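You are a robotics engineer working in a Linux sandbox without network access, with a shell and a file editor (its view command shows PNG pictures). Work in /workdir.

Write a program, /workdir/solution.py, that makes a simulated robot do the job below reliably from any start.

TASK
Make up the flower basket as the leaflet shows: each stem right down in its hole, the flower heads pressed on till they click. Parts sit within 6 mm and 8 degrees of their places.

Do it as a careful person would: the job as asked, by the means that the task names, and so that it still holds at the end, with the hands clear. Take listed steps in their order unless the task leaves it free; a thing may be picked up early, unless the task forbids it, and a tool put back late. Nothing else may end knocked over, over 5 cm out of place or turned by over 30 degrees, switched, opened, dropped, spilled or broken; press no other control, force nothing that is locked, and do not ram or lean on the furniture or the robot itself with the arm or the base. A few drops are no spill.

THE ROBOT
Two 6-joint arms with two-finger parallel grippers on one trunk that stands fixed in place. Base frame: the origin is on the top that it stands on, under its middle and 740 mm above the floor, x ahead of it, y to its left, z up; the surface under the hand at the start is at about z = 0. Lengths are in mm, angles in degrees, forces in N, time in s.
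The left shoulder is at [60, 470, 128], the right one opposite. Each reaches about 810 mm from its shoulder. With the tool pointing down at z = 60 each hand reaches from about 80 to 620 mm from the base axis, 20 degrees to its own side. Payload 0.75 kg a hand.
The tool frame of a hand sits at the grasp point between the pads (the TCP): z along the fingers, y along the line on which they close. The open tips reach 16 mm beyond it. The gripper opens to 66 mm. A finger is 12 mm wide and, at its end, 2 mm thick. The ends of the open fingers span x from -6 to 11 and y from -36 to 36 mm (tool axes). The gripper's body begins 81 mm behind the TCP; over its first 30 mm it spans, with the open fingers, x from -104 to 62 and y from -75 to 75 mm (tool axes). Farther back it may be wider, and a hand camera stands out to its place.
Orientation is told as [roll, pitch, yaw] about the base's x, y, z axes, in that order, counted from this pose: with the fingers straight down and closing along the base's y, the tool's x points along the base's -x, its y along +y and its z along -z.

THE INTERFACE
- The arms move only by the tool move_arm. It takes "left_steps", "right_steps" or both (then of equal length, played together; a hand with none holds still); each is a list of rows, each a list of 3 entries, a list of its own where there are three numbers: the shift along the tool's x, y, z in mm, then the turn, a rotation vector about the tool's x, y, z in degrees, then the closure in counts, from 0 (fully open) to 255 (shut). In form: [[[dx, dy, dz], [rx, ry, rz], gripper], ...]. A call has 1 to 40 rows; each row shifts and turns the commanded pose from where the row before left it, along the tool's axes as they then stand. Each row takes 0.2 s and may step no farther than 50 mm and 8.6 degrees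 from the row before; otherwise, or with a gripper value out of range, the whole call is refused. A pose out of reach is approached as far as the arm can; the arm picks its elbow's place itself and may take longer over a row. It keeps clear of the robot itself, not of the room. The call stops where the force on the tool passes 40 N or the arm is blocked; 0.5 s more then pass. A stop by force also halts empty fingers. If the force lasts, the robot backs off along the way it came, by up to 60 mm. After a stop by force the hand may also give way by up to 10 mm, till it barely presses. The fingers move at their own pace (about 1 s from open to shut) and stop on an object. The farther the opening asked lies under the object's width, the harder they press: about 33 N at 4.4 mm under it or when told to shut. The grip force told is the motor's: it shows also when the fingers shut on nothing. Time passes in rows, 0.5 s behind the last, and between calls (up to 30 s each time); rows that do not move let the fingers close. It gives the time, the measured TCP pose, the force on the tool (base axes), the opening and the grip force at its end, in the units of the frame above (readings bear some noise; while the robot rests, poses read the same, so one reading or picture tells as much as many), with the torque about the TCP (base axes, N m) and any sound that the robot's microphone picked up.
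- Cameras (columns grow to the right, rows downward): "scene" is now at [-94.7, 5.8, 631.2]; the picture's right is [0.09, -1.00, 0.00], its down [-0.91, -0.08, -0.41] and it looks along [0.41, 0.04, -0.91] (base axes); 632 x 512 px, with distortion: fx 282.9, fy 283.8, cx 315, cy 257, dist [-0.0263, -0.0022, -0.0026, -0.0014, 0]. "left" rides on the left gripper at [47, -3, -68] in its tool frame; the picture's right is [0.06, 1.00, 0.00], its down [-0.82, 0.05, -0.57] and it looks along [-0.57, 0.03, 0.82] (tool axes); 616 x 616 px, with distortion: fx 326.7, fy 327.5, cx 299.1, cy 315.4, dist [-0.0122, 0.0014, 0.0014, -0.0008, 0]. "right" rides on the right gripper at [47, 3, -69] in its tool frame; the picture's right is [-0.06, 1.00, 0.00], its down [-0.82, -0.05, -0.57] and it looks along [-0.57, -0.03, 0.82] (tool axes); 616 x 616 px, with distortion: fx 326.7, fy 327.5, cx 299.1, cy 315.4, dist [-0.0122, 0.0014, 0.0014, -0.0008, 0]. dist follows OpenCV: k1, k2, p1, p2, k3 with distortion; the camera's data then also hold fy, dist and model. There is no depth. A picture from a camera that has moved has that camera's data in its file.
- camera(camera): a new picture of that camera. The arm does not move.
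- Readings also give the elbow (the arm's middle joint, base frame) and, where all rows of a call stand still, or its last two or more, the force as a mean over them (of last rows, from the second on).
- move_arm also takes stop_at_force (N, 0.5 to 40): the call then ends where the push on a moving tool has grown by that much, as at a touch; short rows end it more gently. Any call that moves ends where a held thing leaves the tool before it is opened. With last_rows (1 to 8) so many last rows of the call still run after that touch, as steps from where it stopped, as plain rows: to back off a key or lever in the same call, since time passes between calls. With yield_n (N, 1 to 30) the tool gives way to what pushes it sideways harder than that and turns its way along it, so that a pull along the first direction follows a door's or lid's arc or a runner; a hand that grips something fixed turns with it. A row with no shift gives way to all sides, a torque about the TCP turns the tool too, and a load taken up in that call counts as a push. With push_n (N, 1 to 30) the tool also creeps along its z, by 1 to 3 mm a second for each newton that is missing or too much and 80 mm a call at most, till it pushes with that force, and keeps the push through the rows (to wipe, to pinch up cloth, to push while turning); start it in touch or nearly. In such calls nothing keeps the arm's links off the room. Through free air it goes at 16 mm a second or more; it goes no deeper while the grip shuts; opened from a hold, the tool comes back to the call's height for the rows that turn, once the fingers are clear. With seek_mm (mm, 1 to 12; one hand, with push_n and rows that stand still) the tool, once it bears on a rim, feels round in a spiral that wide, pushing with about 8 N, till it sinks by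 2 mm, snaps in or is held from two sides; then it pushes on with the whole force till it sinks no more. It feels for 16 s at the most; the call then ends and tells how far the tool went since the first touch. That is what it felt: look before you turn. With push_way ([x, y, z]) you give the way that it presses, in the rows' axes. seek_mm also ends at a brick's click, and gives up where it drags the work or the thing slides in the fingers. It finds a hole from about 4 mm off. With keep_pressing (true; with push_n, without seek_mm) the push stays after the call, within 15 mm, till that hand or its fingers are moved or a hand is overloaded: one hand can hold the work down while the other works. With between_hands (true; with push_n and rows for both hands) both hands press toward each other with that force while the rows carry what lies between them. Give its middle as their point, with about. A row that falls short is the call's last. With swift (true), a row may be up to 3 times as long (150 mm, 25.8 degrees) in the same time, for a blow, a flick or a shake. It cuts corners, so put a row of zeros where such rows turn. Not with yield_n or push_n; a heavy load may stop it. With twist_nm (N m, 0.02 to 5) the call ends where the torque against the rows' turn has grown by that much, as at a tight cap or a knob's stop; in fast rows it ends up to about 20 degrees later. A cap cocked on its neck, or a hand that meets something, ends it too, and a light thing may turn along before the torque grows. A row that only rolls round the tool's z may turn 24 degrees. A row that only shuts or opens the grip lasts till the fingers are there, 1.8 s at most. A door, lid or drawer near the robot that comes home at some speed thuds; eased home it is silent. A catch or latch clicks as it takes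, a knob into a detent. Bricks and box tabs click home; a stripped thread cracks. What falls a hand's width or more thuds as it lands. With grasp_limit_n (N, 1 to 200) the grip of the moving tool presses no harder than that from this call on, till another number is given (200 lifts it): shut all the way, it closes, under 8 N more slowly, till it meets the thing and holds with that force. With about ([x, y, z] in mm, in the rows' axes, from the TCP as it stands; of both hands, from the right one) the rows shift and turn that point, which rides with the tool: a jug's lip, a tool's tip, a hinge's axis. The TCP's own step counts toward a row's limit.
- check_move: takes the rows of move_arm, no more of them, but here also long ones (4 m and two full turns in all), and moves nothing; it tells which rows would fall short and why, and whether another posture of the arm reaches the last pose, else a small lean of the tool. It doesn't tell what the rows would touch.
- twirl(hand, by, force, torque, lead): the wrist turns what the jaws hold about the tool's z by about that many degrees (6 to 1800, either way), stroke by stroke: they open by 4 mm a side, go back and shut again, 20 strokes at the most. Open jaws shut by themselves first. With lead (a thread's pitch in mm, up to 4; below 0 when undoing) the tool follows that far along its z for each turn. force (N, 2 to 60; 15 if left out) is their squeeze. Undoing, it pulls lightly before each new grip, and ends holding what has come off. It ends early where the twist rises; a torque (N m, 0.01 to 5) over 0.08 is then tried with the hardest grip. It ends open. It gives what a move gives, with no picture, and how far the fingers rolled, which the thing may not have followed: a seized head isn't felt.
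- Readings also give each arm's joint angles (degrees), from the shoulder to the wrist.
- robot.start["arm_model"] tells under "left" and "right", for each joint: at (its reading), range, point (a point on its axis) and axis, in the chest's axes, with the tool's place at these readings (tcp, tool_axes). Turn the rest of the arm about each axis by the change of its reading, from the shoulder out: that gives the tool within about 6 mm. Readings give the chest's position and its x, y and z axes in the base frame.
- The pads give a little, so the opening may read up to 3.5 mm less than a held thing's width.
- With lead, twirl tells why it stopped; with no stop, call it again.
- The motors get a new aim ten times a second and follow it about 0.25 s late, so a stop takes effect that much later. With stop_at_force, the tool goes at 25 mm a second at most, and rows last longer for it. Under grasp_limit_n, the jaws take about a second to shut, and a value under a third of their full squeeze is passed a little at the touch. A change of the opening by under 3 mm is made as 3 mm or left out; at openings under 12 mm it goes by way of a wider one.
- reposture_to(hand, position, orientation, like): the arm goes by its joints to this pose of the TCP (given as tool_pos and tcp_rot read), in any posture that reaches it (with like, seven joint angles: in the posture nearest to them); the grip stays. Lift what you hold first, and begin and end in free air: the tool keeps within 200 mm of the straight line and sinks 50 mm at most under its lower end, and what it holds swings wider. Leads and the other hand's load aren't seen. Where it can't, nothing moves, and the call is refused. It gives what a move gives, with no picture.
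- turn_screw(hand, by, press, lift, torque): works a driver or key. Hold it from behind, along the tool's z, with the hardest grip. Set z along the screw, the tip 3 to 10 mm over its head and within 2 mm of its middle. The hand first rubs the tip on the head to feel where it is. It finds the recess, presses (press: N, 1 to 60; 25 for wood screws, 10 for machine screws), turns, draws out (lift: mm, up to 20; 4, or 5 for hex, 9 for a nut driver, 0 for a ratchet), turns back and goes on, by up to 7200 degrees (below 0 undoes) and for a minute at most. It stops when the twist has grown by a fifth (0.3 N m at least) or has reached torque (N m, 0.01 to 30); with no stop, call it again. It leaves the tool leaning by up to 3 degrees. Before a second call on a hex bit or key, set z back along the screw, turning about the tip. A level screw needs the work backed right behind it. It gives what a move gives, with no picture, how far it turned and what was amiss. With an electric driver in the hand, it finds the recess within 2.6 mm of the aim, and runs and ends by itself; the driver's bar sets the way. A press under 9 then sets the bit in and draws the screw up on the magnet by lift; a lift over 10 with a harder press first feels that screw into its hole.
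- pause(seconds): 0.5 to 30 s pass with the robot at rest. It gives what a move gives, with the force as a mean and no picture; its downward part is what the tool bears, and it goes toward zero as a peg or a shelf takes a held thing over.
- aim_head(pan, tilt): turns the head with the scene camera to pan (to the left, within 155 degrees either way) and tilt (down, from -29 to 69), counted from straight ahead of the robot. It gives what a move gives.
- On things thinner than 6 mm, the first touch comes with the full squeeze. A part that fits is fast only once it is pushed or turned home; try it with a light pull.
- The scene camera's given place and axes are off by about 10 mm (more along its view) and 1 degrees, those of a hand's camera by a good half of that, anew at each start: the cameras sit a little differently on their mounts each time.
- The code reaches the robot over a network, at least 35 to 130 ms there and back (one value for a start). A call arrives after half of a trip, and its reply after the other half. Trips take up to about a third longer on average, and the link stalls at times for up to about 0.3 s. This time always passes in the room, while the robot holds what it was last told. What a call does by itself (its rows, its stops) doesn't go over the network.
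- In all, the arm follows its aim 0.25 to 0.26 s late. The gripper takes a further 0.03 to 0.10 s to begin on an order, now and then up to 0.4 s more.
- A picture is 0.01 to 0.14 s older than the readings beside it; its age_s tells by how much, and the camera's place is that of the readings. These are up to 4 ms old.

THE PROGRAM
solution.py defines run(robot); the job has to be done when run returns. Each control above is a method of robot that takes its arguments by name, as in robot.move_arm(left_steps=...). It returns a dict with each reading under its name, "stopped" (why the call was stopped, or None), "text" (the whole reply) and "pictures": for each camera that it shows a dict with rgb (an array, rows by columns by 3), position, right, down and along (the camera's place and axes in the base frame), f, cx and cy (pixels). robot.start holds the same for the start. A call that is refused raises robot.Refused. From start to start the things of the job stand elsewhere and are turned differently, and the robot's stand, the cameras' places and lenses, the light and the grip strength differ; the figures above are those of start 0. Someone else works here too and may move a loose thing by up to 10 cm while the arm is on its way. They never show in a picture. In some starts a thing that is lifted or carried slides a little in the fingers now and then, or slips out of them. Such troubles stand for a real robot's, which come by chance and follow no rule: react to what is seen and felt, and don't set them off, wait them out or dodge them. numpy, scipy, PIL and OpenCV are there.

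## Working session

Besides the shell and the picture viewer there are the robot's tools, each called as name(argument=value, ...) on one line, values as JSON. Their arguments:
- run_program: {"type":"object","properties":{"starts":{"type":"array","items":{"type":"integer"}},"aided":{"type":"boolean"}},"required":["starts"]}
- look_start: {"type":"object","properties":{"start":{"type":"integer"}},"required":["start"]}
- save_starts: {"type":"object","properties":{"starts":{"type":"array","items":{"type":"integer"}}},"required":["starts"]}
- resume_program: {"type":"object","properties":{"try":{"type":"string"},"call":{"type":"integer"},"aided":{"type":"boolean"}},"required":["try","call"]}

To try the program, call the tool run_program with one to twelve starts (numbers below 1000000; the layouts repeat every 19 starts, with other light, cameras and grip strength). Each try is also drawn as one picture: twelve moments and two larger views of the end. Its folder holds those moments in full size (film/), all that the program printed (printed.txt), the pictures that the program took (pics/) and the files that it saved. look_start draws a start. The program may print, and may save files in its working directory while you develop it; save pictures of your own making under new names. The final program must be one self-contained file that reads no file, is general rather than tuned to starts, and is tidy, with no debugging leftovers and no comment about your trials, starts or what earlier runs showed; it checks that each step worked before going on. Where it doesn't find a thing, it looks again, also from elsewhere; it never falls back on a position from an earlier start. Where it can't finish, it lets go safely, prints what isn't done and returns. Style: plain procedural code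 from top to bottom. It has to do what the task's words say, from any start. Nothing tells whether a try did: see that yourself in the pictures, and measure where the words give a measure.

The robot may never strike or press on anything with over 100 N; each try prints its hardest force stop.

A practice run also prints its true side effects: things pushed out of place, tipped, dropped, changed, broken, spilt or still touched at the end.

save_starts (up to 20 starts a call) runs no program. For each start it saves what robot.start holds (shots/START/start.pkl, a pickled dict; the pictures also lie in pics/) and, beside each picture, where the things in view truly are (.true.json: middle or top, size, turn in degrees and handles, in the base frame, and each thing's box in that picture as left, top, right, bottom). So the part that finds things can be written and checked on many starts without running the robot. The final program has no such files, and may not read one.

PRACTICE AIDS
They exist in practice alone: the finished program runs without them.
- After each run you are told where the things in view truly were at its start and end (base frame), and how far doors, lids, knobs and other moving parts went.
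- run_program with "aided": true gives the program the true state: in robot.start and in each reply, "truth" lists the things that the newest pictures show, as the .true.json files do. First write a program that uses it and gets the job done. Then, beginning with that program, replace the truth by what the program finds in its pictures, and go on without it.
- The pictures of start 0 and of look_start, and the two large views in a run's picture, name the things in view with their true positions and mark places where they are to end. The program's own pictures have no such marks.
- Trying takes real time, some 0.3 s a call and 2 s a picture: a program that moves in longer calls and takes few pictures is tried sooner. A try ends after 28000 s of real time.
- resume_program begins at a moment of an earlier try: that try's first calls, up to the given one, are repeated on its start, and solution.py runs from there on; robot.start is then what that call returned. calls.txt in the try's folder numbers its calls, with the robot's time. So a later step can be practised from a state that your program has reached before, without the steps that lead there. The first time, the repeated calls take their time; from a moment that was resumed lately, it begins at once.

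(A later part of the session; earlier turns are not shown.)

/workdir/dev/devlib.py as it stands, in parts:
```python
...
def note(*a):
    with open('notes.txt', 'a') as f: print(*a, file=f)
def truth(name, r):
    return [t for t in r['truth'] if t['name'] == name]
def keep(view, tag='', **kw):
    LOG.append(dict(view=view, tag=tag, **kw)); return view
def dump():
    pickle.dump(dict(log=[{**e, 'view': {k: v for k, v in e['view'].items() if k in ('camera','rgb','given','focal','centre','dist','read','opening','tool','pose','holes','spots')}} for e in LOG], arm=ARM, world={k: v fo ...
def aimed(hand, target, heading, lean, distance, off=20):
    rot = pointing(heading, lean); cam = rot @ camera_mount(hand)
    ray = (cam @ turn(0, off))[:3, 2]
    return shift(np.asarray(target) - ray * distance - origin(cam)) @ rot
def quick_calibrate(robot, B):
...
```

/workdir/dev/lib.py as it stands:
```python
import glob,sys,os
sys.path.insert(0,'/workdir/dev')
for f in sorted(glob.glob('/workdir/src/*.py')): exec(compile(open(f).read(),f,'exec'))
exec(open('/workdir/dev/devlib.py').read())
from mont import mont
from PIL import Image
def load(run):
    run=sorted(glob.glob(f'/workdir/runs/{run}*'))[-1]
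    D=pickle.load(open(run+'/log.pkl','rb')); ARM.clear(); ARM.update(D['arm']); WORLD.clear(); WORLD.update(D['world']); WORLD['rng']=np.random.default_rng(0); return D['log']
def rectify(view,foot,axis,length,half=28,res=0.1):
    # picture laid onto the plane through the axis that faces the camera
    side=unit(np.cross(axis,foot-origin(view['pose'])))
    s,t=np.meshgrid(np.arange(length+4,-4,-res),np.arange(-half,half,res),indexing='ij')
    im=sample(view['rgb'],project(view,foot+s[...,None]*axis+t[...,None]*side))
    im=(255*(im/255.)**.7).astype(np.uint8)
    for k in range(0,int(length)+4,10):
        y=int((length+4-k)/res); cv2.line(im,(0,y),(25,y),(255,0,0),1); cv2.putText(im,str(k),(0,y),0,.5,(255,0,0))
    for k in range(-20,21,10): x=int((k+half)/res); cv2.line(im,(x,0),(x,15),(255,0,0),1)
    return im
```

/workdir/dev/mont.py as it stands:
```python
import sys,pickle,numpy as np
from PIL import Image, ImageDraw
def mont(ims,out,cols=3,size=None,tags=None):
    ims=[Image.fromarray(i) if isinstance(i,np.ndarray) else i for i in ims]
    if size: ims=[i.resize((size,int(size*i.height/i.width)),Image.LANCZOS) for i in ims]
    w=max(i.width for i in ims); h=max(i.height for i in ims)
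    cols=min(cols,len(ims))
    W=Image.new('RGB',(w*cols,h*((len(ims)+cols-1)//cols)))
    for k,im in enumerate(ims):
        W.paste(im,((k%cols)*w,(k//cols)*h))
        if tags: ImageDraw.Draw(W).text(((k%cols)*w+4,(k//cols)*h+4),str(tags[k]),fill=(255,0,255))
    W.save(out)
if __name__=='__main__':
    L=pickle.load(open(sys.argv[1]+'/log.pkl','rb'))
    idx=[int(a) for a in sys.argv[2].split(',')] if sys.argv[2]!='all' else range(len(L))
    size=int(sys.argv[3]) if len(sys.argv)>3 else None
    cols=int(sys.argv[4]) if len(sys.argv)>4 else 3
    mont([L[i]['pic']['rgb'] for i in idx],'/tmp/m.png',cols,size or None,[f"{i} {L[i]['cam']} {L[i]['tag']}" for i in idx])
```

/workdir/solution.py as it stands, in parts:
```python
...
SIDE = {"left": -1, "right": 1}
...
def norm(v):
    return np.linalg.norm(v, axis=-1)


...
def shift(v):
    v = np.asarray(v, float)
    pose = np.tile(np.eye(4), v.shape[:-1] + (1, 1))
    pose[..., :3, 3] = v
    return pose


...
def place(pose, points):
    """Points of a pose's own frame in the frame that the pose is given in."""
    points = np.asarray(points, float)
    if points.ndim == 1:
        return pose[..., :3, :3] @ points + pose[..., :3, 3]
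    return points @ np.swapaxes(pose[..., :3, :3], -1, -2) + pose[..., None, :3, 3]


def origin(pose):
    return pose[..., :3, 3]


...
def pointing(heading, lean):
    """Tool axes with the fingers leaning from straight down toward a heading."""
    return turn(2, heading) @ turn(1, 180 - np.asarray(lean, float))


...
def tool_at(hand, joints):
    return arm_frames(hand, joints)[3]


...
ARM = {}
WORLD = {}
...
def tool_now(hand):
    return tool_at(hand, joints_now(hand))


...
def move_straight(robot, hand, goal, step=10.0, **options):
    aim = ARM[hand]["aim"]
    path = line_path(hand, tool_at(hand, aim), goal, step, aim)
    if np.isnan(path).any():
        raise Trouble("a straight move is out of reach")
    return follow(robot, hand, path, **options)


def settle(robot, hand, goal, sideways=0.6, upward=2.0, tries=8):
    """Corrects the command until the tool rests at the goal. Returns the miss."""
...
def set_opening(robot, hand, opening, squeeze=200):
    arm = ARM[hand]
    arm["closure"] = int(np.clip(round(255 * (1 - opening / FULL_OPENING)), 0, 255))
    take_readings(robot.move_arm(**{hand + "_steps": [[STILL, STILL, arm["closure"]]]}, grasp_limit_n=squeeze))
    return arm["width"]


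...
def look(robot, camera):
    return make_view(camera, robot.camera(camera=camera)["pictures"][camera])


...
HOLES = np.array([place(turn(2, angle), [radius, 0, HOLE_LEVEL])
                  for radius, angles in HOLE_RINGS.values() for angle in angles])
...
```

View /workdir/start0/pics/000_scene.png

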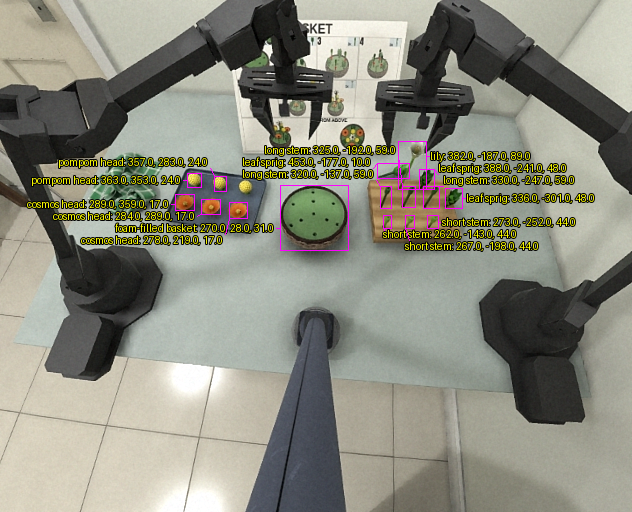

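```bash
cd /workdir && python3 -c "
exec(open('dev/lib.py').read())
L=load('008')
print([(i,e['tag']) for i,e in enumerate(L)])
mont([L[i]['view']['rgb'] for i in (8,13,14,16,17,18)],'/tmp/m.png',3,520)
import json
for t in json.load(open('shots/2/pics/000_scene.true.json')): print(t)
" | cut -c1-250
```

```text
[(0, 'cal'), (1, 'cal'), (2, 'cal'), (3, 'cal'), (4, 'cal'), (5, 'cal'), (6, 'cal'), (7, 'cal'), (8, 'cal'), (9, 'cal'), (10, 'cal'), (11, 'cal'), (12, 'cal'), (13, 'short'), (14, 'long'), (15, 'sprig'), (16, 'lily'), (17, 'cosmos'), (18, 'pompom')]
time_s
things
```

View /tmp/m.png

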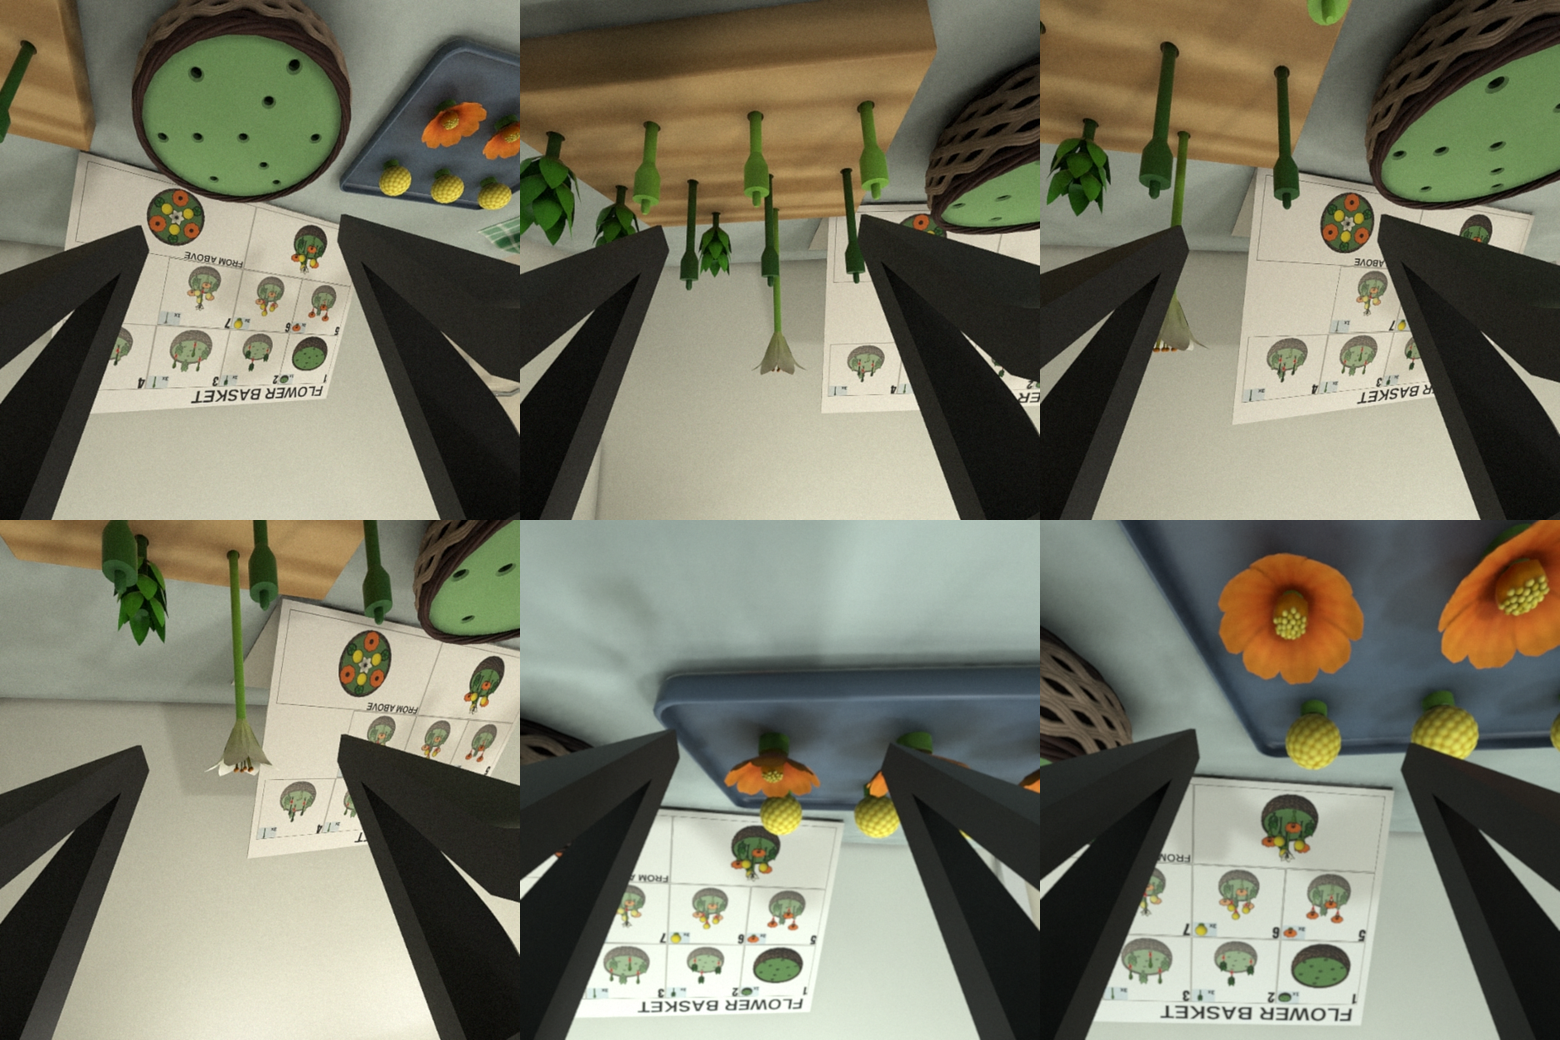

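```bash
cd /workdir && sed -n 30,50p runs/008_start8/calls.txt | cut -c1-300; python3 -c "
import json,pickle
for t in json.load(open('shots/8/pics/000_scene.true.json'))['things']: print({k:v for k,v in t.items() if k!='box'})
s=pickle.load(open('shots/8/start.pkl','rb')); print(s.keys())
" | cut -c1-220
```

```text
30 34.1 s move_arm
31 34.1 s camera
32 36.7 s move_arm
33 41.0 s move_arm
34 41.0 s camera
35 42.6 s move_arm
36 42.7 s camera
37 44.3 s move_arm
38 45.6 s move_arm
39 45.7 s camera
40 47.0 s move_arm
41 48.6 s move_arm
42 48.6 s camera
43 49.7 s move_arm
44 51.5 s move_arm
45 53.2 s move_arm
46 53.3 s camera
47 54.9 s move_arm
48 54.9 s camera
49 57.3 s move_arm
50 59.6 s move_arm
{'name': 'foam-filled basket', 'centre': [334.0, 6.0, 31.0], 'size': [160.0, 158.0, 62.0], 'yaw': -161.0, 'tilt': 0, 'foot_top_z': [0.0, 62.0]}
{'name': 'short stem', 'centre': [273.0, -136.0, 44.0], 'size': [12.0, 12.0, 79.0], 'yaw': -91.0, 'tilt': 0, 'foot_top_z': [4.0, 83.0]}
{'name': 'long stem', 'centre': [331.0, -136.0, 59.0], 'size': [12.0, 12.0, 109.0], 'yaw': -91.0, 'tilt': 0, 'foot_top_z': [4.0, 113.0]}
{'name': 'leaf sprig', 'centre': [271.0, -301.0, 48.0], 'size': [30.0, 29.0, 88.0], 'yaw': -91.0, 'tilt': 0, 'foot_top_z': [4.0, 92.0]}
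{'name': 'short stem', 'centre': [272.0, -191.0, 44.0], 'size': [12.0, 12.0, 79.0], 'yaw': -91.0, 'tilt': 0, 'foot_top_z': [4.0, 83.0]}
{'name': 'long stem', 'centre': [330.0, -191.0, 59.0], 'size': [12.0, 12.0, 109.0], 'yaw': -91.0, 'tilt': 0, 'foot_top_z': [4.0, 113.0]}
{'name': 'leaf sprig', 'centre': [329.0, -301.0, 48.0], 'size': [30.0, 29.0, 88.0], 'yaw': -91.0, 'tilt': 0, 'foot_top_z': [4.0, 92.0]}
{'name': 'short stem', 'centre': [271.0, -246.0, 44.0], 'size': [12.0, 12.0, 79.0], 'yaw': -91.0, 'tilt': 0, 'foot_top_z': [4.0, 83.0]}
{'name': 'long stem', 'centre': [329.0, -246.0, 59.0], 'size': [12.0, 12.0, 109.0], 'yaw': -91.0, 'tilt': 0, 'foot_top_z': [4.0, 113.0]}
{'name': 'leaf sprig', 'centre': [387.0, -247.0, 48.0], 'size': [30.0, 29.0, 88.0], 'yaw': -91.0, 'tilt': 0, 'foot_top_z': [4.0, 92.0]}
{'name': 'lily', 'centre': [387.0, -192.0, 89.0], 'size': [44.0, 44.0, 170.0], 'yaw': -91.0, 'tilt': 1, 'foot_top_z': [4.0, 174.0]}
{'name': 'cosmos head', 'centre': [264.0, 319.0, 17.0], 'size': [46.0, 46.0, 25.0], 'yaw': -82.0, 'tilt': 0, 'foot_top_z': [4.0, 29.0]}
{'name': 'pompom head', 'centre': [337.0, 329.0, 24.0], 'size': [32.0, 32.0, 40.0], 'yaw': -82.0, 'tilt': 0, 'foot_top_z': [4.0, 44.0]}
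{'name': 'cosmos head', 'centre': [274.0, 249.0, 17.0], 'size': [46.0, 46.0, 25.0], 'yaw': -82.0, 'tilt': 0, 'foot_top_z': [4.0, 29.0]}
{'name': 'pompom head', 'centre': [347.0, 260.0, 24.0], 'size': [32.0, 32.0, 40.0], 'yaw': -82.0, 'tilt': 0, 'foot_top_z': [4.0, 44.0]}
{'name': 'cosmos head', 'centre': [284.0, 180.0, 17.0], 'size': [46.0, 46.0, 25.0], 'yaw': -82.0, 'tilt': 0, 'foot_top_z': [4.0, 29.0]}
dict_keys(['stopped', 'text', 'time_s', 'left_tool_pos', 'left_tcp_rot', 'left_force', 'left_wrist_torque', 'left_width', 'left_finger_force', 'left_joint angles', 'left_elbow', 'right_tool_pos', 'right_tcp_rot', 'right_
```

```bash
cd /workdir && cat >> dev/devlib.py <<'EOF'
class Spy:
    def __init__(s, robot): s.r = robot; s.start = robot.start; s.Refused = robot.Refused; s.n = 0; s.last = None
    def __getattr__(s, name):
        f = getattr(s.r, name)
        def call(**kw):
            r = f(**kw); s.n += 1; s.last = r
            with open('replies.txt', 'a') as o:
                print('#', s.n, name, {k: (v if 'steps' not in k else len(v)) for k, v in kw.items()}, file=o)
                if name != 'camera': print(r['text'][:1500], file=o)
            return r
        return call
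def near_truth(r, name, p):
    c = [t for t in r['truth'] if t['name'] == name]
    if not c: return None
    t = min(c, key=lambda t: norm(np.array(t['centre']) - p)); return {k: t[k] for k in ('centre', 'tilt', 'yaw', 'foot_top_z', 'size')}
EOF
cat > dev/e7.py <<'EOF'
GRIP=np.array([3,0,9.])
def run(robot):
    robot=Spy(robot)
    B=np.array(truth('foam-filled basket',robot.start)[0]['centre'])
    quick_calibrate(robot,B); Bk=WORLD['basket']; off=np.r_[origin(Bk)[:2]-B[:2],0]
    H=place(Bk,HOLES); note(H)
    def state(h,tag): note(tag,origin(tool_now(h)),'aim',origin(tool_at(h,ARM[h]['aim'])),'F',ARM[h]['force'],'w',ARM[h]['width'],robot.last.get(h+'_finger_force'),robot.last.get('stopped'),WORLD['sounds'][-1])
    def shots(tag,name,p):
        for c in SIDE: keep(look(robot,c),tag); t=near_truth(robot.last,name,p); note('   ',c,t)
    def pose(p,az,lean): return shift(p)@pointing(az,lean)@shift(-GRIP)
    def pick(h,p,az,lean,opening,squeeze=200):
        G=pose(p,az,lean)
        move_straight(robot,h,shift([0,0,70])@G@shift([0,0,-30]),25); set_opening(robot,h,opening); move_straight(robot,h,G@shift([0,0,-30]),12); move_straight(robot,h,G,6); settle(robot,h,G,1,1.5,3); state(h,'at grasp')
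        keep(look(robot,h),'pre')
        set_opening(robot,h,0,squeeze); state(h,'closed'); keep(look(robot,h),'closed')
        move_straight(robot,h,shift([0,0,40])@G,5); state(h,'lifted')
        return G
    S=sorted([t['centre'] for t in truth('short stem',robot.start)],key=lambda c:-c[1])
    k=4+int(np.argmin(H[4:7,0]+H[4:7,1]))
    hole=H[k]
    move_straight(robot,'left',aimed('left',hole+[0,0,20],-50,45,170,15),25)
    h='right'
    pick(h,np.r_[S[0][:2],4+65]+off*.5,35,30,36)
    move_straight(robot,h,pose(np.r_[S[0][:2],170],35,30),20)
    G=pose(np.r_[hole[:2],55+65+8],50,30)
    move_straight(robot,h,shift([0,0,35])@G,20); move_straight(robot,h,G,6); settle(robot,h,G); state(h,'over hole'); shots('over','short stem',hole)
    for i in range(1,13):
        st=move_straight(robot,h,shift([0,0,-4*i])@G,2,stop_at_force=25); state(h,f'down {4*i}')
        if i in (3,6,9,12) or st: shots('down','short stem',hole)
        if st: break
    set_opening(robot,h,30); state(h,'open')
    move_straight(robot,h,tool_now(h)@shift([0,0,-50]),8); shots('released','short stem',hole)
    move_straight(robot,h,aimed(h,hole+[0,0,50],55,55,150,12),15)
    h='left'
    C=sorted([t['centre'] for t in truth('cosmos head',robot.start)],key=lambda c:c[1])
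    move_straight(robot,h,shift([250,200,180])@pointing(-30,30),25)
    pick(h,np.r_[C[0][:2],4+21]+off*.5,-35,25,66,15)
    move_straight(robot,h,pose(np.r_[C[0][:2],170],-35,25),20)
    keep(look(robot,'right'),'x'); t=near_truth(robot.last,'short stem',hole); top=t['foot_top_z'][1]
    G=pose(np.r_[hole[:2],top+21+6],-55,25)
    move_straight(robot,h,shift([0,0,35])@G,20); move_straight(robot,h,G,6); settle(robot,h,G); state(h,'over peg'); shots('over','cosmos head',hole)
    for i in range(1,9):
        st=move_straight(robot,h,shift([0,0,-3*i])@G,1.5,stop_at_force=30); state(h,f'down {3*i}')
        if i in (2,4,6,8) or st: shots('down','cosmos head',hole)
        if st: break
    set_opening(robot,h,66); state(h,'open')
    move_straight(robot,h,shift([0,0,50])@tool_now(h),8); shots('released','cosmos head',hole)
    dump()
EOF
cat src/[1-4]*.py dev/devlib.py dev/e7.py > solution.py
```

```text
(no output)
```

run_program(starts=[8], aided=true)

```text
start 8: the program ran to its end; ended at 132 s after 122 calls; force stops 0; side effects: none; picture: runs/009_start8/film.png
truly, at the start (base frame, mm): foam-filled basket middle [334.0, 6.0, 31.0], turned -161.0 degrees; short stem middle [273.0, -136.0, 44.0], turned -91.0 degrees; long stem middle [331.0, -136.0, 59.0], turned -91.0 degrees; leaf sprig middle [271.0, -301.0, 48.0], turned -91.0 degrees; short stem middle [272.0, -191.0, 44.0], turned -91.0 degrees; long stem middle [330.0, -191.0, 59.0], turned -91.0 degrees; leaf sprig middle [329.0, -301.0, 48.0], turned -91.0 degrees; short stem middle [271.0, -246.0, 44.0], turned -91.0 degrees; long stem middle [329.0, -246.0, 59.0], turned -91.0 degrees; leaf sprig middle [387.0, -247.0, 48.0], turned -91.0 degrees; lily middle [387.0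, -192.0, 89.0], turned -91.0 degrees; cosmos head middle [264.0, 319.0, 17.0], turned -82.0 degrees; pompom head middle [337.0, 329.0, 24.0], turned -82.0 degrees; cosmos head middle [274.0, 249.0, 17.0], turned -82.0 degrees; pompom head middle [347.0, 260.0, 24.0], turned -82.0 degrees; cosmos head middle [284.0, 180.0, 17.0], turned -82.0 degrees
truly, at the end (base frame, mm): foam-filled basket middle [334.0, 6.0, 31.0], turned -161.0 degrees; short stem middle [328.0, 0.0, 60.0], turned -47.0 degrees; long stem middle [331.0, -133.0, 59.0], turned -91.0 degrees; leaf sprig middle [269.0, -296.0, 48.0], turned -91.0 degrees; short stem middle [272.0, -186.0, 44.0], turned -91.0 degrees; long stem middle [330.0, -188.0, 59.0], turned -91.0 degrees; leaf sprig middle [327.0, -298.0, 48.0], turned -91.0 degrees; long stem middle [328.0, -243.0, 59.0], turned -91.0 degrees; leaf sprig middle [386.0, -244.0, 48.0], turned -91.0 degrees; lily middle [387.0, -190.0, 89.0], turned -91.0 degrees; cosmos head middle [264.0, 319.0, 17.0], turned -82.0 degrees; pompom head middle [337.0, 329.0, 24.0], turned -82.0 degrees; cosmos head middle [274.0, 249.0, 17.0], turned -82.0 degrees; pompom head middle [347.0, 260.0, 24.0], turned -82.0 degrees; cosmos head middle [298.0, -40.0, 68.0], turned -101.0 degrees; pompom head middle [357.0, 191.0, 24.0], turned -82.0 degrees
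```

```bash
cd /workdir && cat runs/009_start8/notes.txt | cut -c1-230; grep -n -A6 '^# 60 ' runs/009_start8/replies.txt | cut -c1-1200; python3 -c "
exec(open('dev/lib.py').read())
L=load('009')
I=[i for i,e in enumerate(L) if e['tag']!='cal']
mont([L[i]['view']['rgb'] for i in I],'/tmp/m.png',7,280,[str(i)+L[i]['tag'] for i in I])"
```

```text
cal 0.11959917827969736 [336.76   3.4  168.95] 13 [10, 10, 10, 10, 10, 9, 9, 10, 10, 8, 9, 8, 8]
left [-0.13  0.11 -0.18  1.55 -1.38 -1.05 -3.72 -3.47  6.47 -0.01  0.09 -0.46 -0.02]
right [-0.06  0.14  0.47 -0.85 -0.92 -1.72 -0.33  5.02  2.03  0.31  0.16  0.02  0.36]
[[336.76   3.4   53.5 ]
 [302.46  10.1   53.5 ]
 [348.11 -29.66  53.5 ]
 [359.71  29.75  53.5 ]
 [300.05 -38.76  53.5 ]
 [391.62  -7.32  53.5 ]
 [318.61  56.27  53.5 ]
 [276.11  15.24  53.5 ]
 [356.83 -55.05  53.5 ]
 [377.35  50.    53.5 ]]
at grasp [ 273.78 -133.22   79.66] aim [ 272.55 -138.28   78.29] F [ 2.7  6.1 -3.1] w 36.0 0.1 None 
closed [ 275.17 -134.01   80.05] aim [ 272.55 -138.28   78.29] F [2.1 3.9 0.1] w 10.4 33.0 None 
lifted [ 277.78 -132.89  120.54] aim [ 272.82 -138.39  118.29] F [ 0.   1.9 -5.5] w 10.4 33.5 None 
over hole [302.33 -33.1  137.94] aim [298.78 -40.25 137.22] F [ 2.2  3.  -2.8] w 10.4 32.6 None 
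    left {'centre': [298.0, -32.0, 101.0], 'tilt': 0, 'yaw': -76.0, 'foot_top_z': [62.0, 141.0], 'size': [12.0, 12.0, 79.0]}
    right {'centre': [298.0, -32.0, 101.0], 'tilt': 0, 'yaw': -76.0, 'foot_top_z': [62.0, 141.0], 'size': [12.0, 12.0, 79.0]}
down 4 [302.08 -32.29 134.95] aim [298.83 -40.22 133.29] F [1. 1. 3.] w 10.4 33.3 None 
down 8 [302.24 -32.2  131.36] aim [298.83 -40.22 129.29] F [1.5 0.8 4.1] w 10.4 33.0 None 
down 12 [302.8  -31.29 130.97] aim [298.83 -40.22 125.29] F [2.2 1.4 7.4] w 10.4 32.7 None 
    left {'centre': [299.0, -30.0, 95.0], 'tilt': 0, 'yaw': -76.0, 'foot_top_z': [55.0, 134.0], 'size': [12.0, 12.0, 79.0]}
    right {'centre': [299.0, -30.0, 95.0], 'tilt': 0, 'yaw': -76.0, 'foot_top_z': [55.0, 134.0], 'size': [12.0, 12.0, 79.0]}
down 16 [303.74 -29.58 131.09] aim [298.83 -40.22 121.29] F [ 2.   2.8 11.9] w 10.4 33.3 None 
down 20 [304.6  -28.98 130.9 ] aim [298.83 -40.22 117.29] F [ 2.2  2.3 13.7] w 10.4 33.3 None 
down 24 [305.15 -28.18 130.62] aim [298.83 -40.22 113.29] F [ 2.5  4.1 16. ] w 10.4 33.3 None 
    left {'centre': [300.0, -28.0, 95.0], 'tilt': 4, 'yaw': -75.0, 'foot_top_z': [55.0, 135.0], 'size': [12.0, 12.0, 79.0]}
    right {'centre': [300.0, -28.0, 95.0], 'tilt': 4, 'yaw': -75.0, 'foot_top_z': [55.0, 135.0], 'size': [12.0, 12.0, 79.0]}
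down 28 [306.   -27.37 130.13] aim [298.83 -40.22 109.29] F [ 2.1  1.8 17. ] w 10.4 33.1 None 
down 32 [306.83 -26.16 129.95] aim [298.83 -40.22 105.29] F [ 3.4  3.6 19.5] w 10.4 32.6 None 
down 36 [307.1  -25.66 129.56] aim [298.83 -40.22 101.29] F [ 2.2  2.5 20.6] w 10.4 32.5 None 
    left {'centre': [302.0, -26.0, 94.0], 'tilt': 7, 'yaw': -74.0, 'foot_top_z': [54.0, 135.0], 'size': [12.0, 12.0, 79.0]}
    right {'centre': [302.0, -26.0, 94.0], 'tilt': 7, 'yaw': -74.0, 'foot_top_z': [54.0, 135.0], 'size': [12.0, 12.0, 79.0]}
down 40 [307.85 -24.66 128.87] aim [298.83 -40.22  97.29] F [ 1.8  1.2 23.1] w 10.4 33.4 None 
down 44 [308.   -23.67 127.88] aim [298.83 -40.22  93.29] F [ 3.2  3.5 24.1] w 10.4 32.4 None 
down 48 [309.26 -23.07 125.68] aim [298.83 -40.22  89.29] F [ 4.4  5.  25.3] w 10.7 33.3 None 
    left {'centre': [303.0, -24.0, 94.0], 'tilt': 11, 'yaw': -71.0, 'foot_top_z': [54.0, 134.0], 'size': [12.0, 12.0, 79.0]}
    right {'centre': [303.0, -24.0, 94.0], 'tilt': 11, 'yaw': -71.0, 'foot_top_z': [54.0, 134.0], 'size': [12.0, 12.0, 79.0]}
open [299.87 -31.69  93.14] aim [298.83 -40.22  89.29] F [-0.7  0.1  1.4] w 29.7 0.0 None 
    left {'centre': [328.0, 0.0, 60.0], 'tilt': 87, 'yaw': -47.0, 'foot_top_z': [50.0, 70.0], 'size': [12.0, 12.0, 79.0]}
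    right {'centre': [328.0, 0.0, 60.0], 'tilt': 87, 'yaw': -47.0, 'foot_top_z': [50.0, 70.0], 'size': [12.0, 12.0, 79.0]}
at grasp [284.43 179.43  33.98] aim [284.49 179.32  34.43] F [ 4.3 -7.6 -3.5] w 66.0 0.1 None 
closed [285.75 180.54  34.28] aim [284.49 179.32  34.43] F [ 5.3 -7.2  0.3] w 37.1 10.3 None 
lifted [285.59 180.07  73.44] aim [284.49 179.32  74.42] F [ 0.4 -1.4 -6.6] w 35.1 13.7 None 
over peg [299.39 -38.3  105.11] aim [299.42 -37.87 106.43] F [  5.5 -12.   -1.1] w 35.1 14.2 None 
    left {'centre': [299.0, -39.0, 88.0], 'tilt': 0, 'yaw': -101.0, 'foot_top_z': [75.0, 101.0], 'size': [46.0, 46.0, 25.0]}
    right {'centre': [299.0, -39.0, 88.0], 'tilt': 0, 'yaw': -101.0, 'foot_top_z': [75.0, 101.0], 'size': [46.0, 46.0, 25.0]}
down 3 [299.2  -37.98 102.2 ] aim [299.43 -37.87 103.42] F [ 2.4 -4.9  3.1] w 35.1 13.7 None 
down 6 [299.11 -37.66 100.31] aim [299.43 -37.87 100.42] F [ 1.9 -4.5  3.7] w 35.1 13.4 None 
    left {'centre': [299.0, -39.0, 83.0], 'tilt': 1, 'yaw': -101.0, 'foot_top_z': [70.0, 96.0], 'size': [46.0, 46.0, 25.0]}
    right {'centre': [299.0, -39.0, 83.0], 'tilt': 1, 'yaw': -101.0, 'foot_top_z': [70.0, 96.0], 'size': [46.0, 46.0, 25.0]}
down 9 [298.93 -37.95  99.23] aim [299.43 -37.87  97.42] F [ 1.6 -2.8  3.2] w 35.1 13.5 None 
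down 12 [297.63 -37.44  96.31] aim [299.43 -37.87  94.42] F [-0.5  1.   3.7] w 35.1 13.7 None 
    left {'centre': [298.0, -38.0, 79.0], 'tilt': 1, 'yaw': -101.0, 'foot_top_z': [66.0, 92.0], 'size': [46.0, 46.0, 25.0]}
    right {'centre': [298.0, -38.0, 79.0], 'tilt': 1, 'yaw': -101.0, 'foot_top_z': [66.0, 92.0], 'size': [46.0, 46.0, 25.0]}
down 15 [297.85 -38.61  93.62] aim [299.43 -37.87  91.42] F [ 0.9 -2.3  3.1] w 35.1 13.3 None 
down 18 [297.87 -39.1   90.72] aim [299.43 -37.87  88.42] F [0.2 0.  4.9] w 35.1 13.6 None 
    left {'centre': [298.0, -40.0, 73.0], 'tilt': 1, 'yaw': -101.0, 'foot_top_z': [61.0, 86.0], 'size': [46.0, 46.0, 25.0]}
    right {'centre': [298.0, -40.0, 73.0], 'tilt': 1, 'yaw': -101.0, 'foot_top_z': [61.0, 86.0], 'size': [46.0, 46.0, 25.0]}
down 21 [297.79 -39.09  87.42] aim [299.43 -37.87  85.42] F [ 0.4 -1.9  3.6] w 35.1 13.4 None 
down 24 [297.81 -38.59  84.81] aim [299.43 -37.87  82.42] F [-0.8  1.5  5. ] w 35.1 13.7 None 
    left {'centre': [298.0, -40.0, 68.0], 'tilt': 1, 'yaw': -101.0, 'foot_top_z': [55.0, 80.0], 'size': [46.0, 46.0, 25.0]}
    right {'centre': [298.0, -40.0, 68.0], 'tilt': 1, 'yaw': -101.0, 'foot_top_z': [55.0, 80.0], 'size': [46.0, 46.0, 25.0]}
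open [302.56 -36.59  84.81] aim [299.43 -37.87  82.42] F [ 2.6 -4.1  1.7] w 65.9 0.1 None 
    left {'centre': [298.0, -40.0, 68.0], 'tilt': 0, 'yaw': -101.0, 'foot_top_z': [55.0, 80.0], 'size': [46.0, 46.0, 25.0]}
    right {'centre': [298.0, -40.0, 68.0], 'tilt': 0, 'yaw': -101.0, 'foot_top_z': [55.0, 80.0], 'size': [46.0, 46.0, 25.0]}
1039:# 60 move_arm {'right_steps': 4, 'stop_at_force': 25}
1040-time_s: 73.1
1041-left_tool_pos: [252.1, 23.4, 131.4]
1042-left_tcp_rot: [1.0, -44.5, -50.1]
1043-left_force: [0.0, 0.9, 1.2]
1044-left_wrist_torque: [0.0, 0.02, 0.07]
1045-left_width: 66.0
```

View /tmp/m.png

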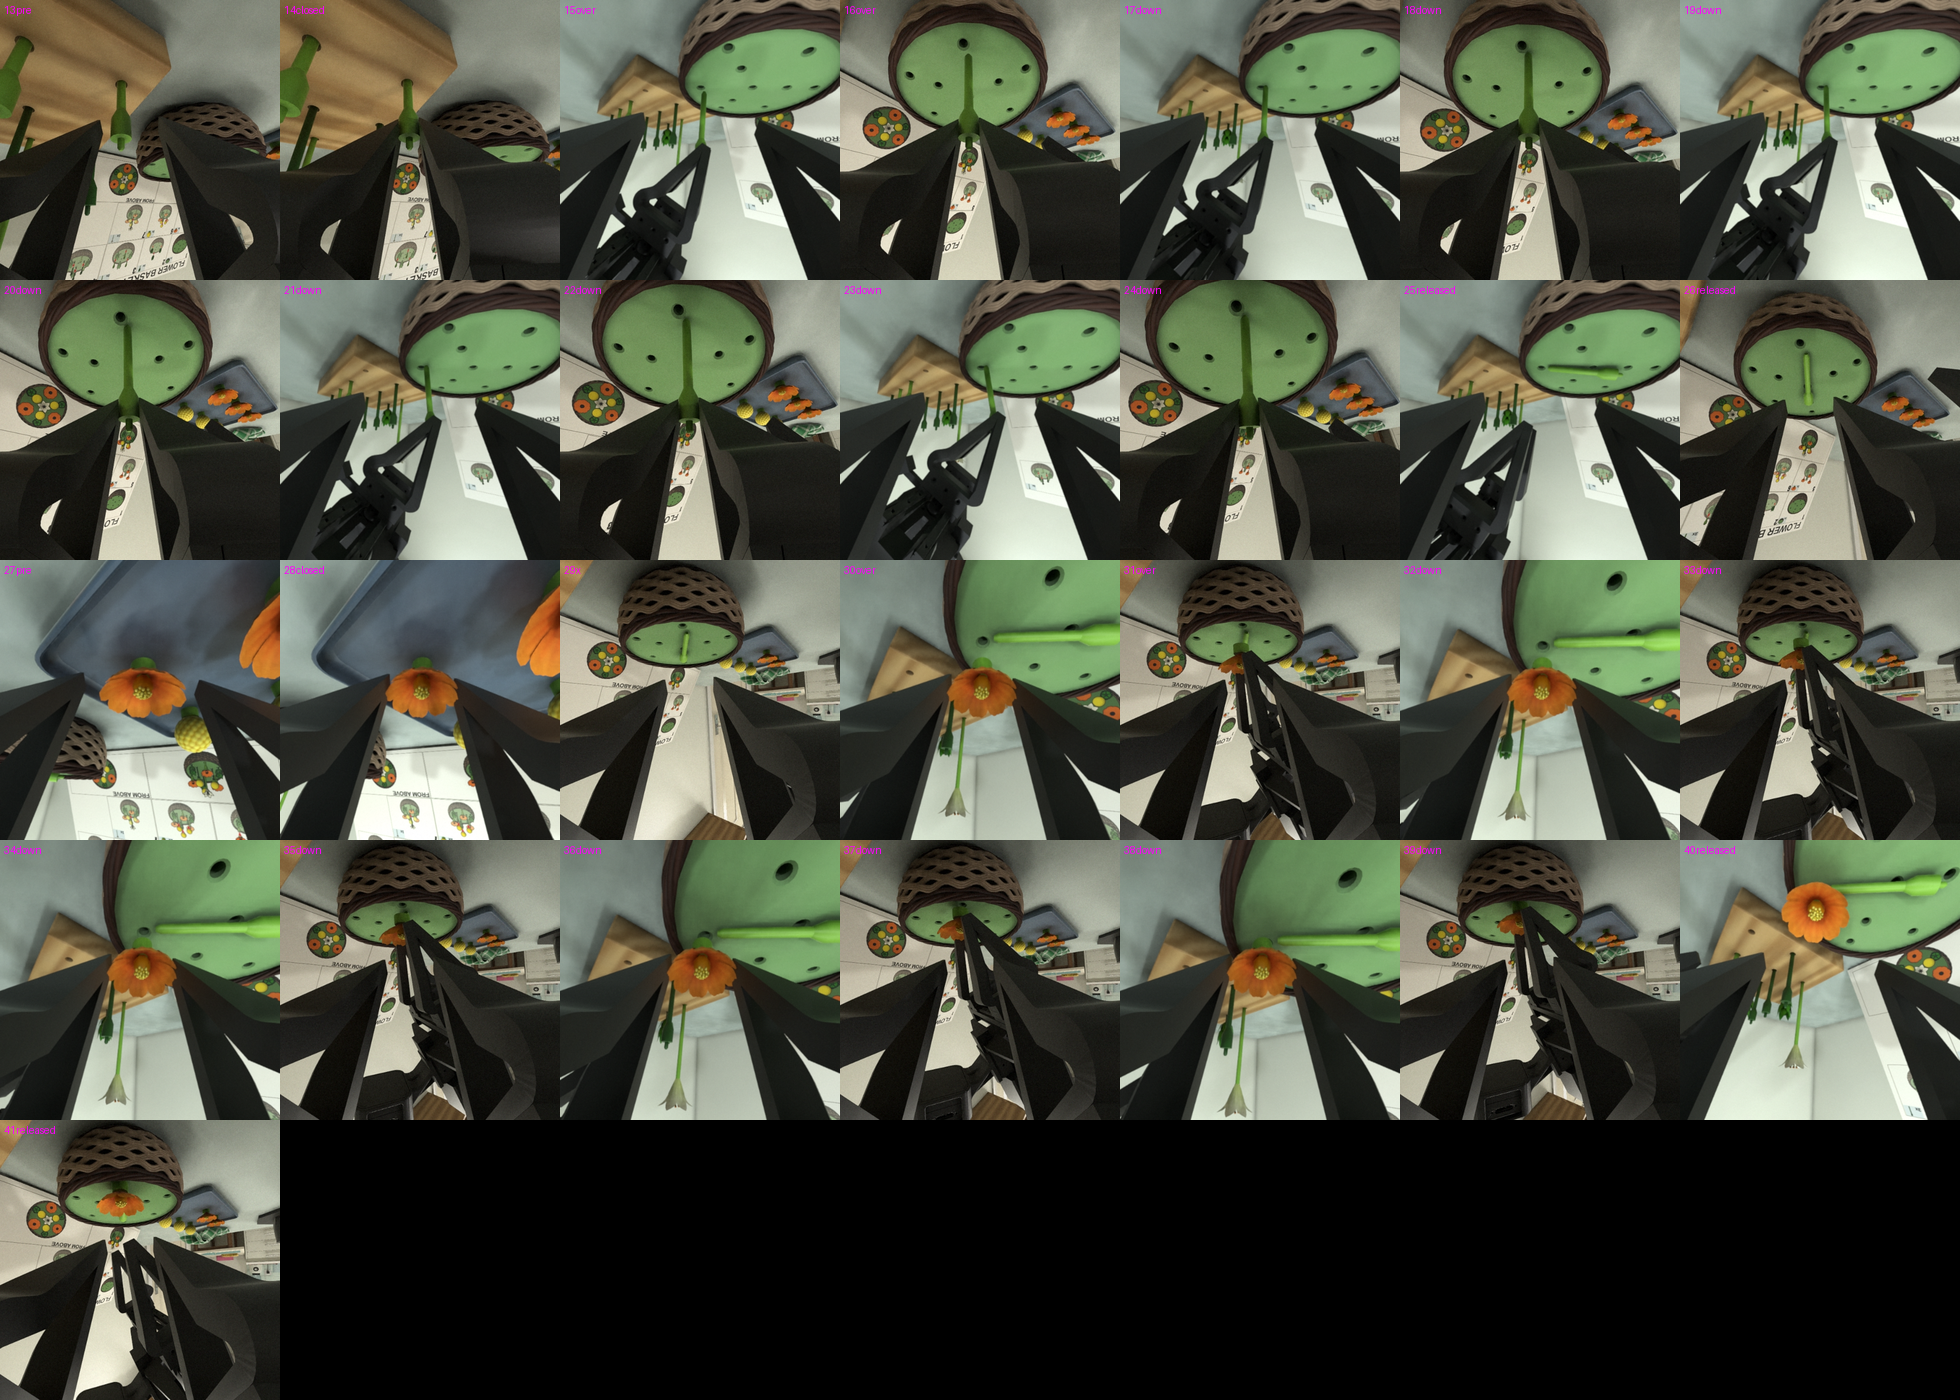

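```bash
cd /workdir && grep -v -E '^(left_|right_|time_s|chest|head pan|#)' runs/009_start8/replies.txt | cut -c1-250 | sort | uniq -c | sort -rn | head -20; sed -n 1039,1062p runs/009_start8/replies.txt | cut -c1-200; grep -n '^#' runs/009_start8/replies.txt | sed -n 1,50p | cut -c1-150 | tr '\n' ';'
```

```text
     78 stops so far: 1
     78 hardest press of base, trunk or arm so far: 80 N
     18 right joints allow a turn about the tool's z of: [150.0, -190.0]
     16 left joints allow a turn about the tool's z of: [190.0, -160.0]
      7 right joints allow a turn about the tool's z of: [150.0, -200.0]
      4 right joints allow a turn about the tool's z of: [120.0, -220.0]
      4 left joints allow a turn about the tool's z of: [220.0, -130.0]
      4 left joints allow a turn about the tool's z of: [200.0, -140.0]
      3 right joints allow a turn about the tool's z of: [170.0, -170.0]
      3 right joints allow a turn about the tool's z of: [120.0, -230.0]
      3 left joints allow a turn about the tool's z of: [170.0, -170.0]
      2 the right upper arm leant on something, up to 5 N
      2 right joints allow a turn about the tool's z of: [130.0, -220.0]
      2 right joints allow a turn about the tool's z of: [110.0, -230.0]
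      2 left joints allow a turn about the tool's z of: [210.0, -130.0]
      1 the right upper arm leant on something, up to 9 N
      1 the right upper arm leant on something, up to 81 N
      1 the right upper arm leant on something, up to 7 N
      1 the right upper arm leant on something, up to 6 N
      1 the right upper arm leant on something, up to 11 N
# 60 move_arm {'right_steps': 4, 'stop_at_force': 25}
time_s: 73.1
left_tool_pos: [252.1, 23.4, 131.4]
left_tcp_rot: [1.0, -44.5, -50.1]
left_force: [0.0, 0.9, 1.2]
left_wrist_torque: [0.0, 0.02, 0.07]
left_width: 66.0
left_finger_force: 0.1
left_joint angles: [73.7, 6.6, 0.0, 112.4, -43.1, 25.7, 57.5]
left_elbow: [85.9, 380.1, 419.0]
right_tool_pos: [300.7, -31.0, 133.0]
right_tcp_rot: [2.2, -29.3, 46.3]
right_force: [2.2, 1.4, 7.4]
right_wrist_torque: [-0.3, 0.17, -0.06]
right_width: 10.4
right_finger_force: 32.7
right_joint angles: [63.8, 12.4, 0.0, 97.4, -9.6, 42.0, 22.4]
right_elbow: [113.9, -360.1, 407.9]
right joints allow a turn about the tool's z of: [150.0, -190.0]
chest position: [0.1, 0.0, 127.9]
chest axes: [[1.0, 0.0, 0.0001], [0.0, 1.0, 0.0], [-0.0001, 0.0, 1.0]]
head pan, tilt: [6.6, 47.5]
hardest press of base, trunk or arm so far: 80 N
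stops so far: 1
1:# 1 reposture_to {'hand': 'left', 'position': [250, 270, 290], 'orientation': [0, -20, -35]};22:# 2 reposture_to {'hand': 'right', 'position': [250, -270, 290], 'orientation': [0, -20, 35]};47:# 3 move_arm {'left_steps': 8};73:# 4 camera {'camera': 'left'};74:# 5 move_arm {'left_steps': 7};100:# 6 camera {'camera': 'left'};101:# 7 move_arm {'left_steps': 5};128:# 8 camera {'camera': 'left'};129:# 9 move_arm {'left_steps': 6};156:# 10 camera {'camera': 'left'};157:# 11 move_arm {'left_steps': 5};184:# 12 camera {'camera': 'left'};185:# 13 move_arm {'left_steps': 5};212:# 14 camera {'camera': 'left'};213:# 15 move_arm {'left_steps': 8};240:# 16 camera {'camera': 'left'};241:# 17 move_arm {'left_steps': 9};266:# 18 move_arm {'right_steps': 8};292:# 19 camera {'camera': 'right'};293:# 20 move_arm {'right_steps': 7};319:# 21 camera {'camera': 'right'};320:# 22 move_arm {'right_steps': 5};346:# 23 camera {'camera': 'right'};347:# 24 move_arm {'right_steps': 8};373:# 25 camera {'camera': 'right'};374:# 26 move_arm {'right_steps': 8};400:# 27 camera {'camera': 'right'};401:# 28 move_arm {'right_steps': 6};427:# 29 camera {'camera': 'right'};428:# 30 move_arm {'right_steps': 8};454:# 31 camera {'camera': 'right'};455:# 32 move_arm {'right_steps': 9};479:# 33 move_arm {'left_steps': 13};503:# 34 move_arm {'right_steps': 8};527:# 35 move_arm {'right_steps': 1, 'grasp_limit_n': 200};553:# 36 move_arm {'right_steps': 7};577:# 37 move_arm {'right_steps': 7};601:# 38 move_arm {'right_steps': 2};625:# 39 move_arm {'right_steps': 2};649:# 40 move_arm {'right_steps': 2};673:# 41 camera {'camera': 'right'};674:# 42 move_arm {'right_steps': 1, 'grasp_limit_n': 200};700:# 43 camera {'camera': 'right'};701:# 44 move_arm {'right_steps': 10};725:# 45 move_arm {'right_steps': 5};749:#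 46 move_arm {'right_steps': 7};773:# 47 move_arm {'right_steps': 7};797:# 48 move_arm {'right_steps': 2};821:# 49 move_arm {'right_steps': 2};845:# 50 move_arm {'right_steps': 2};
```

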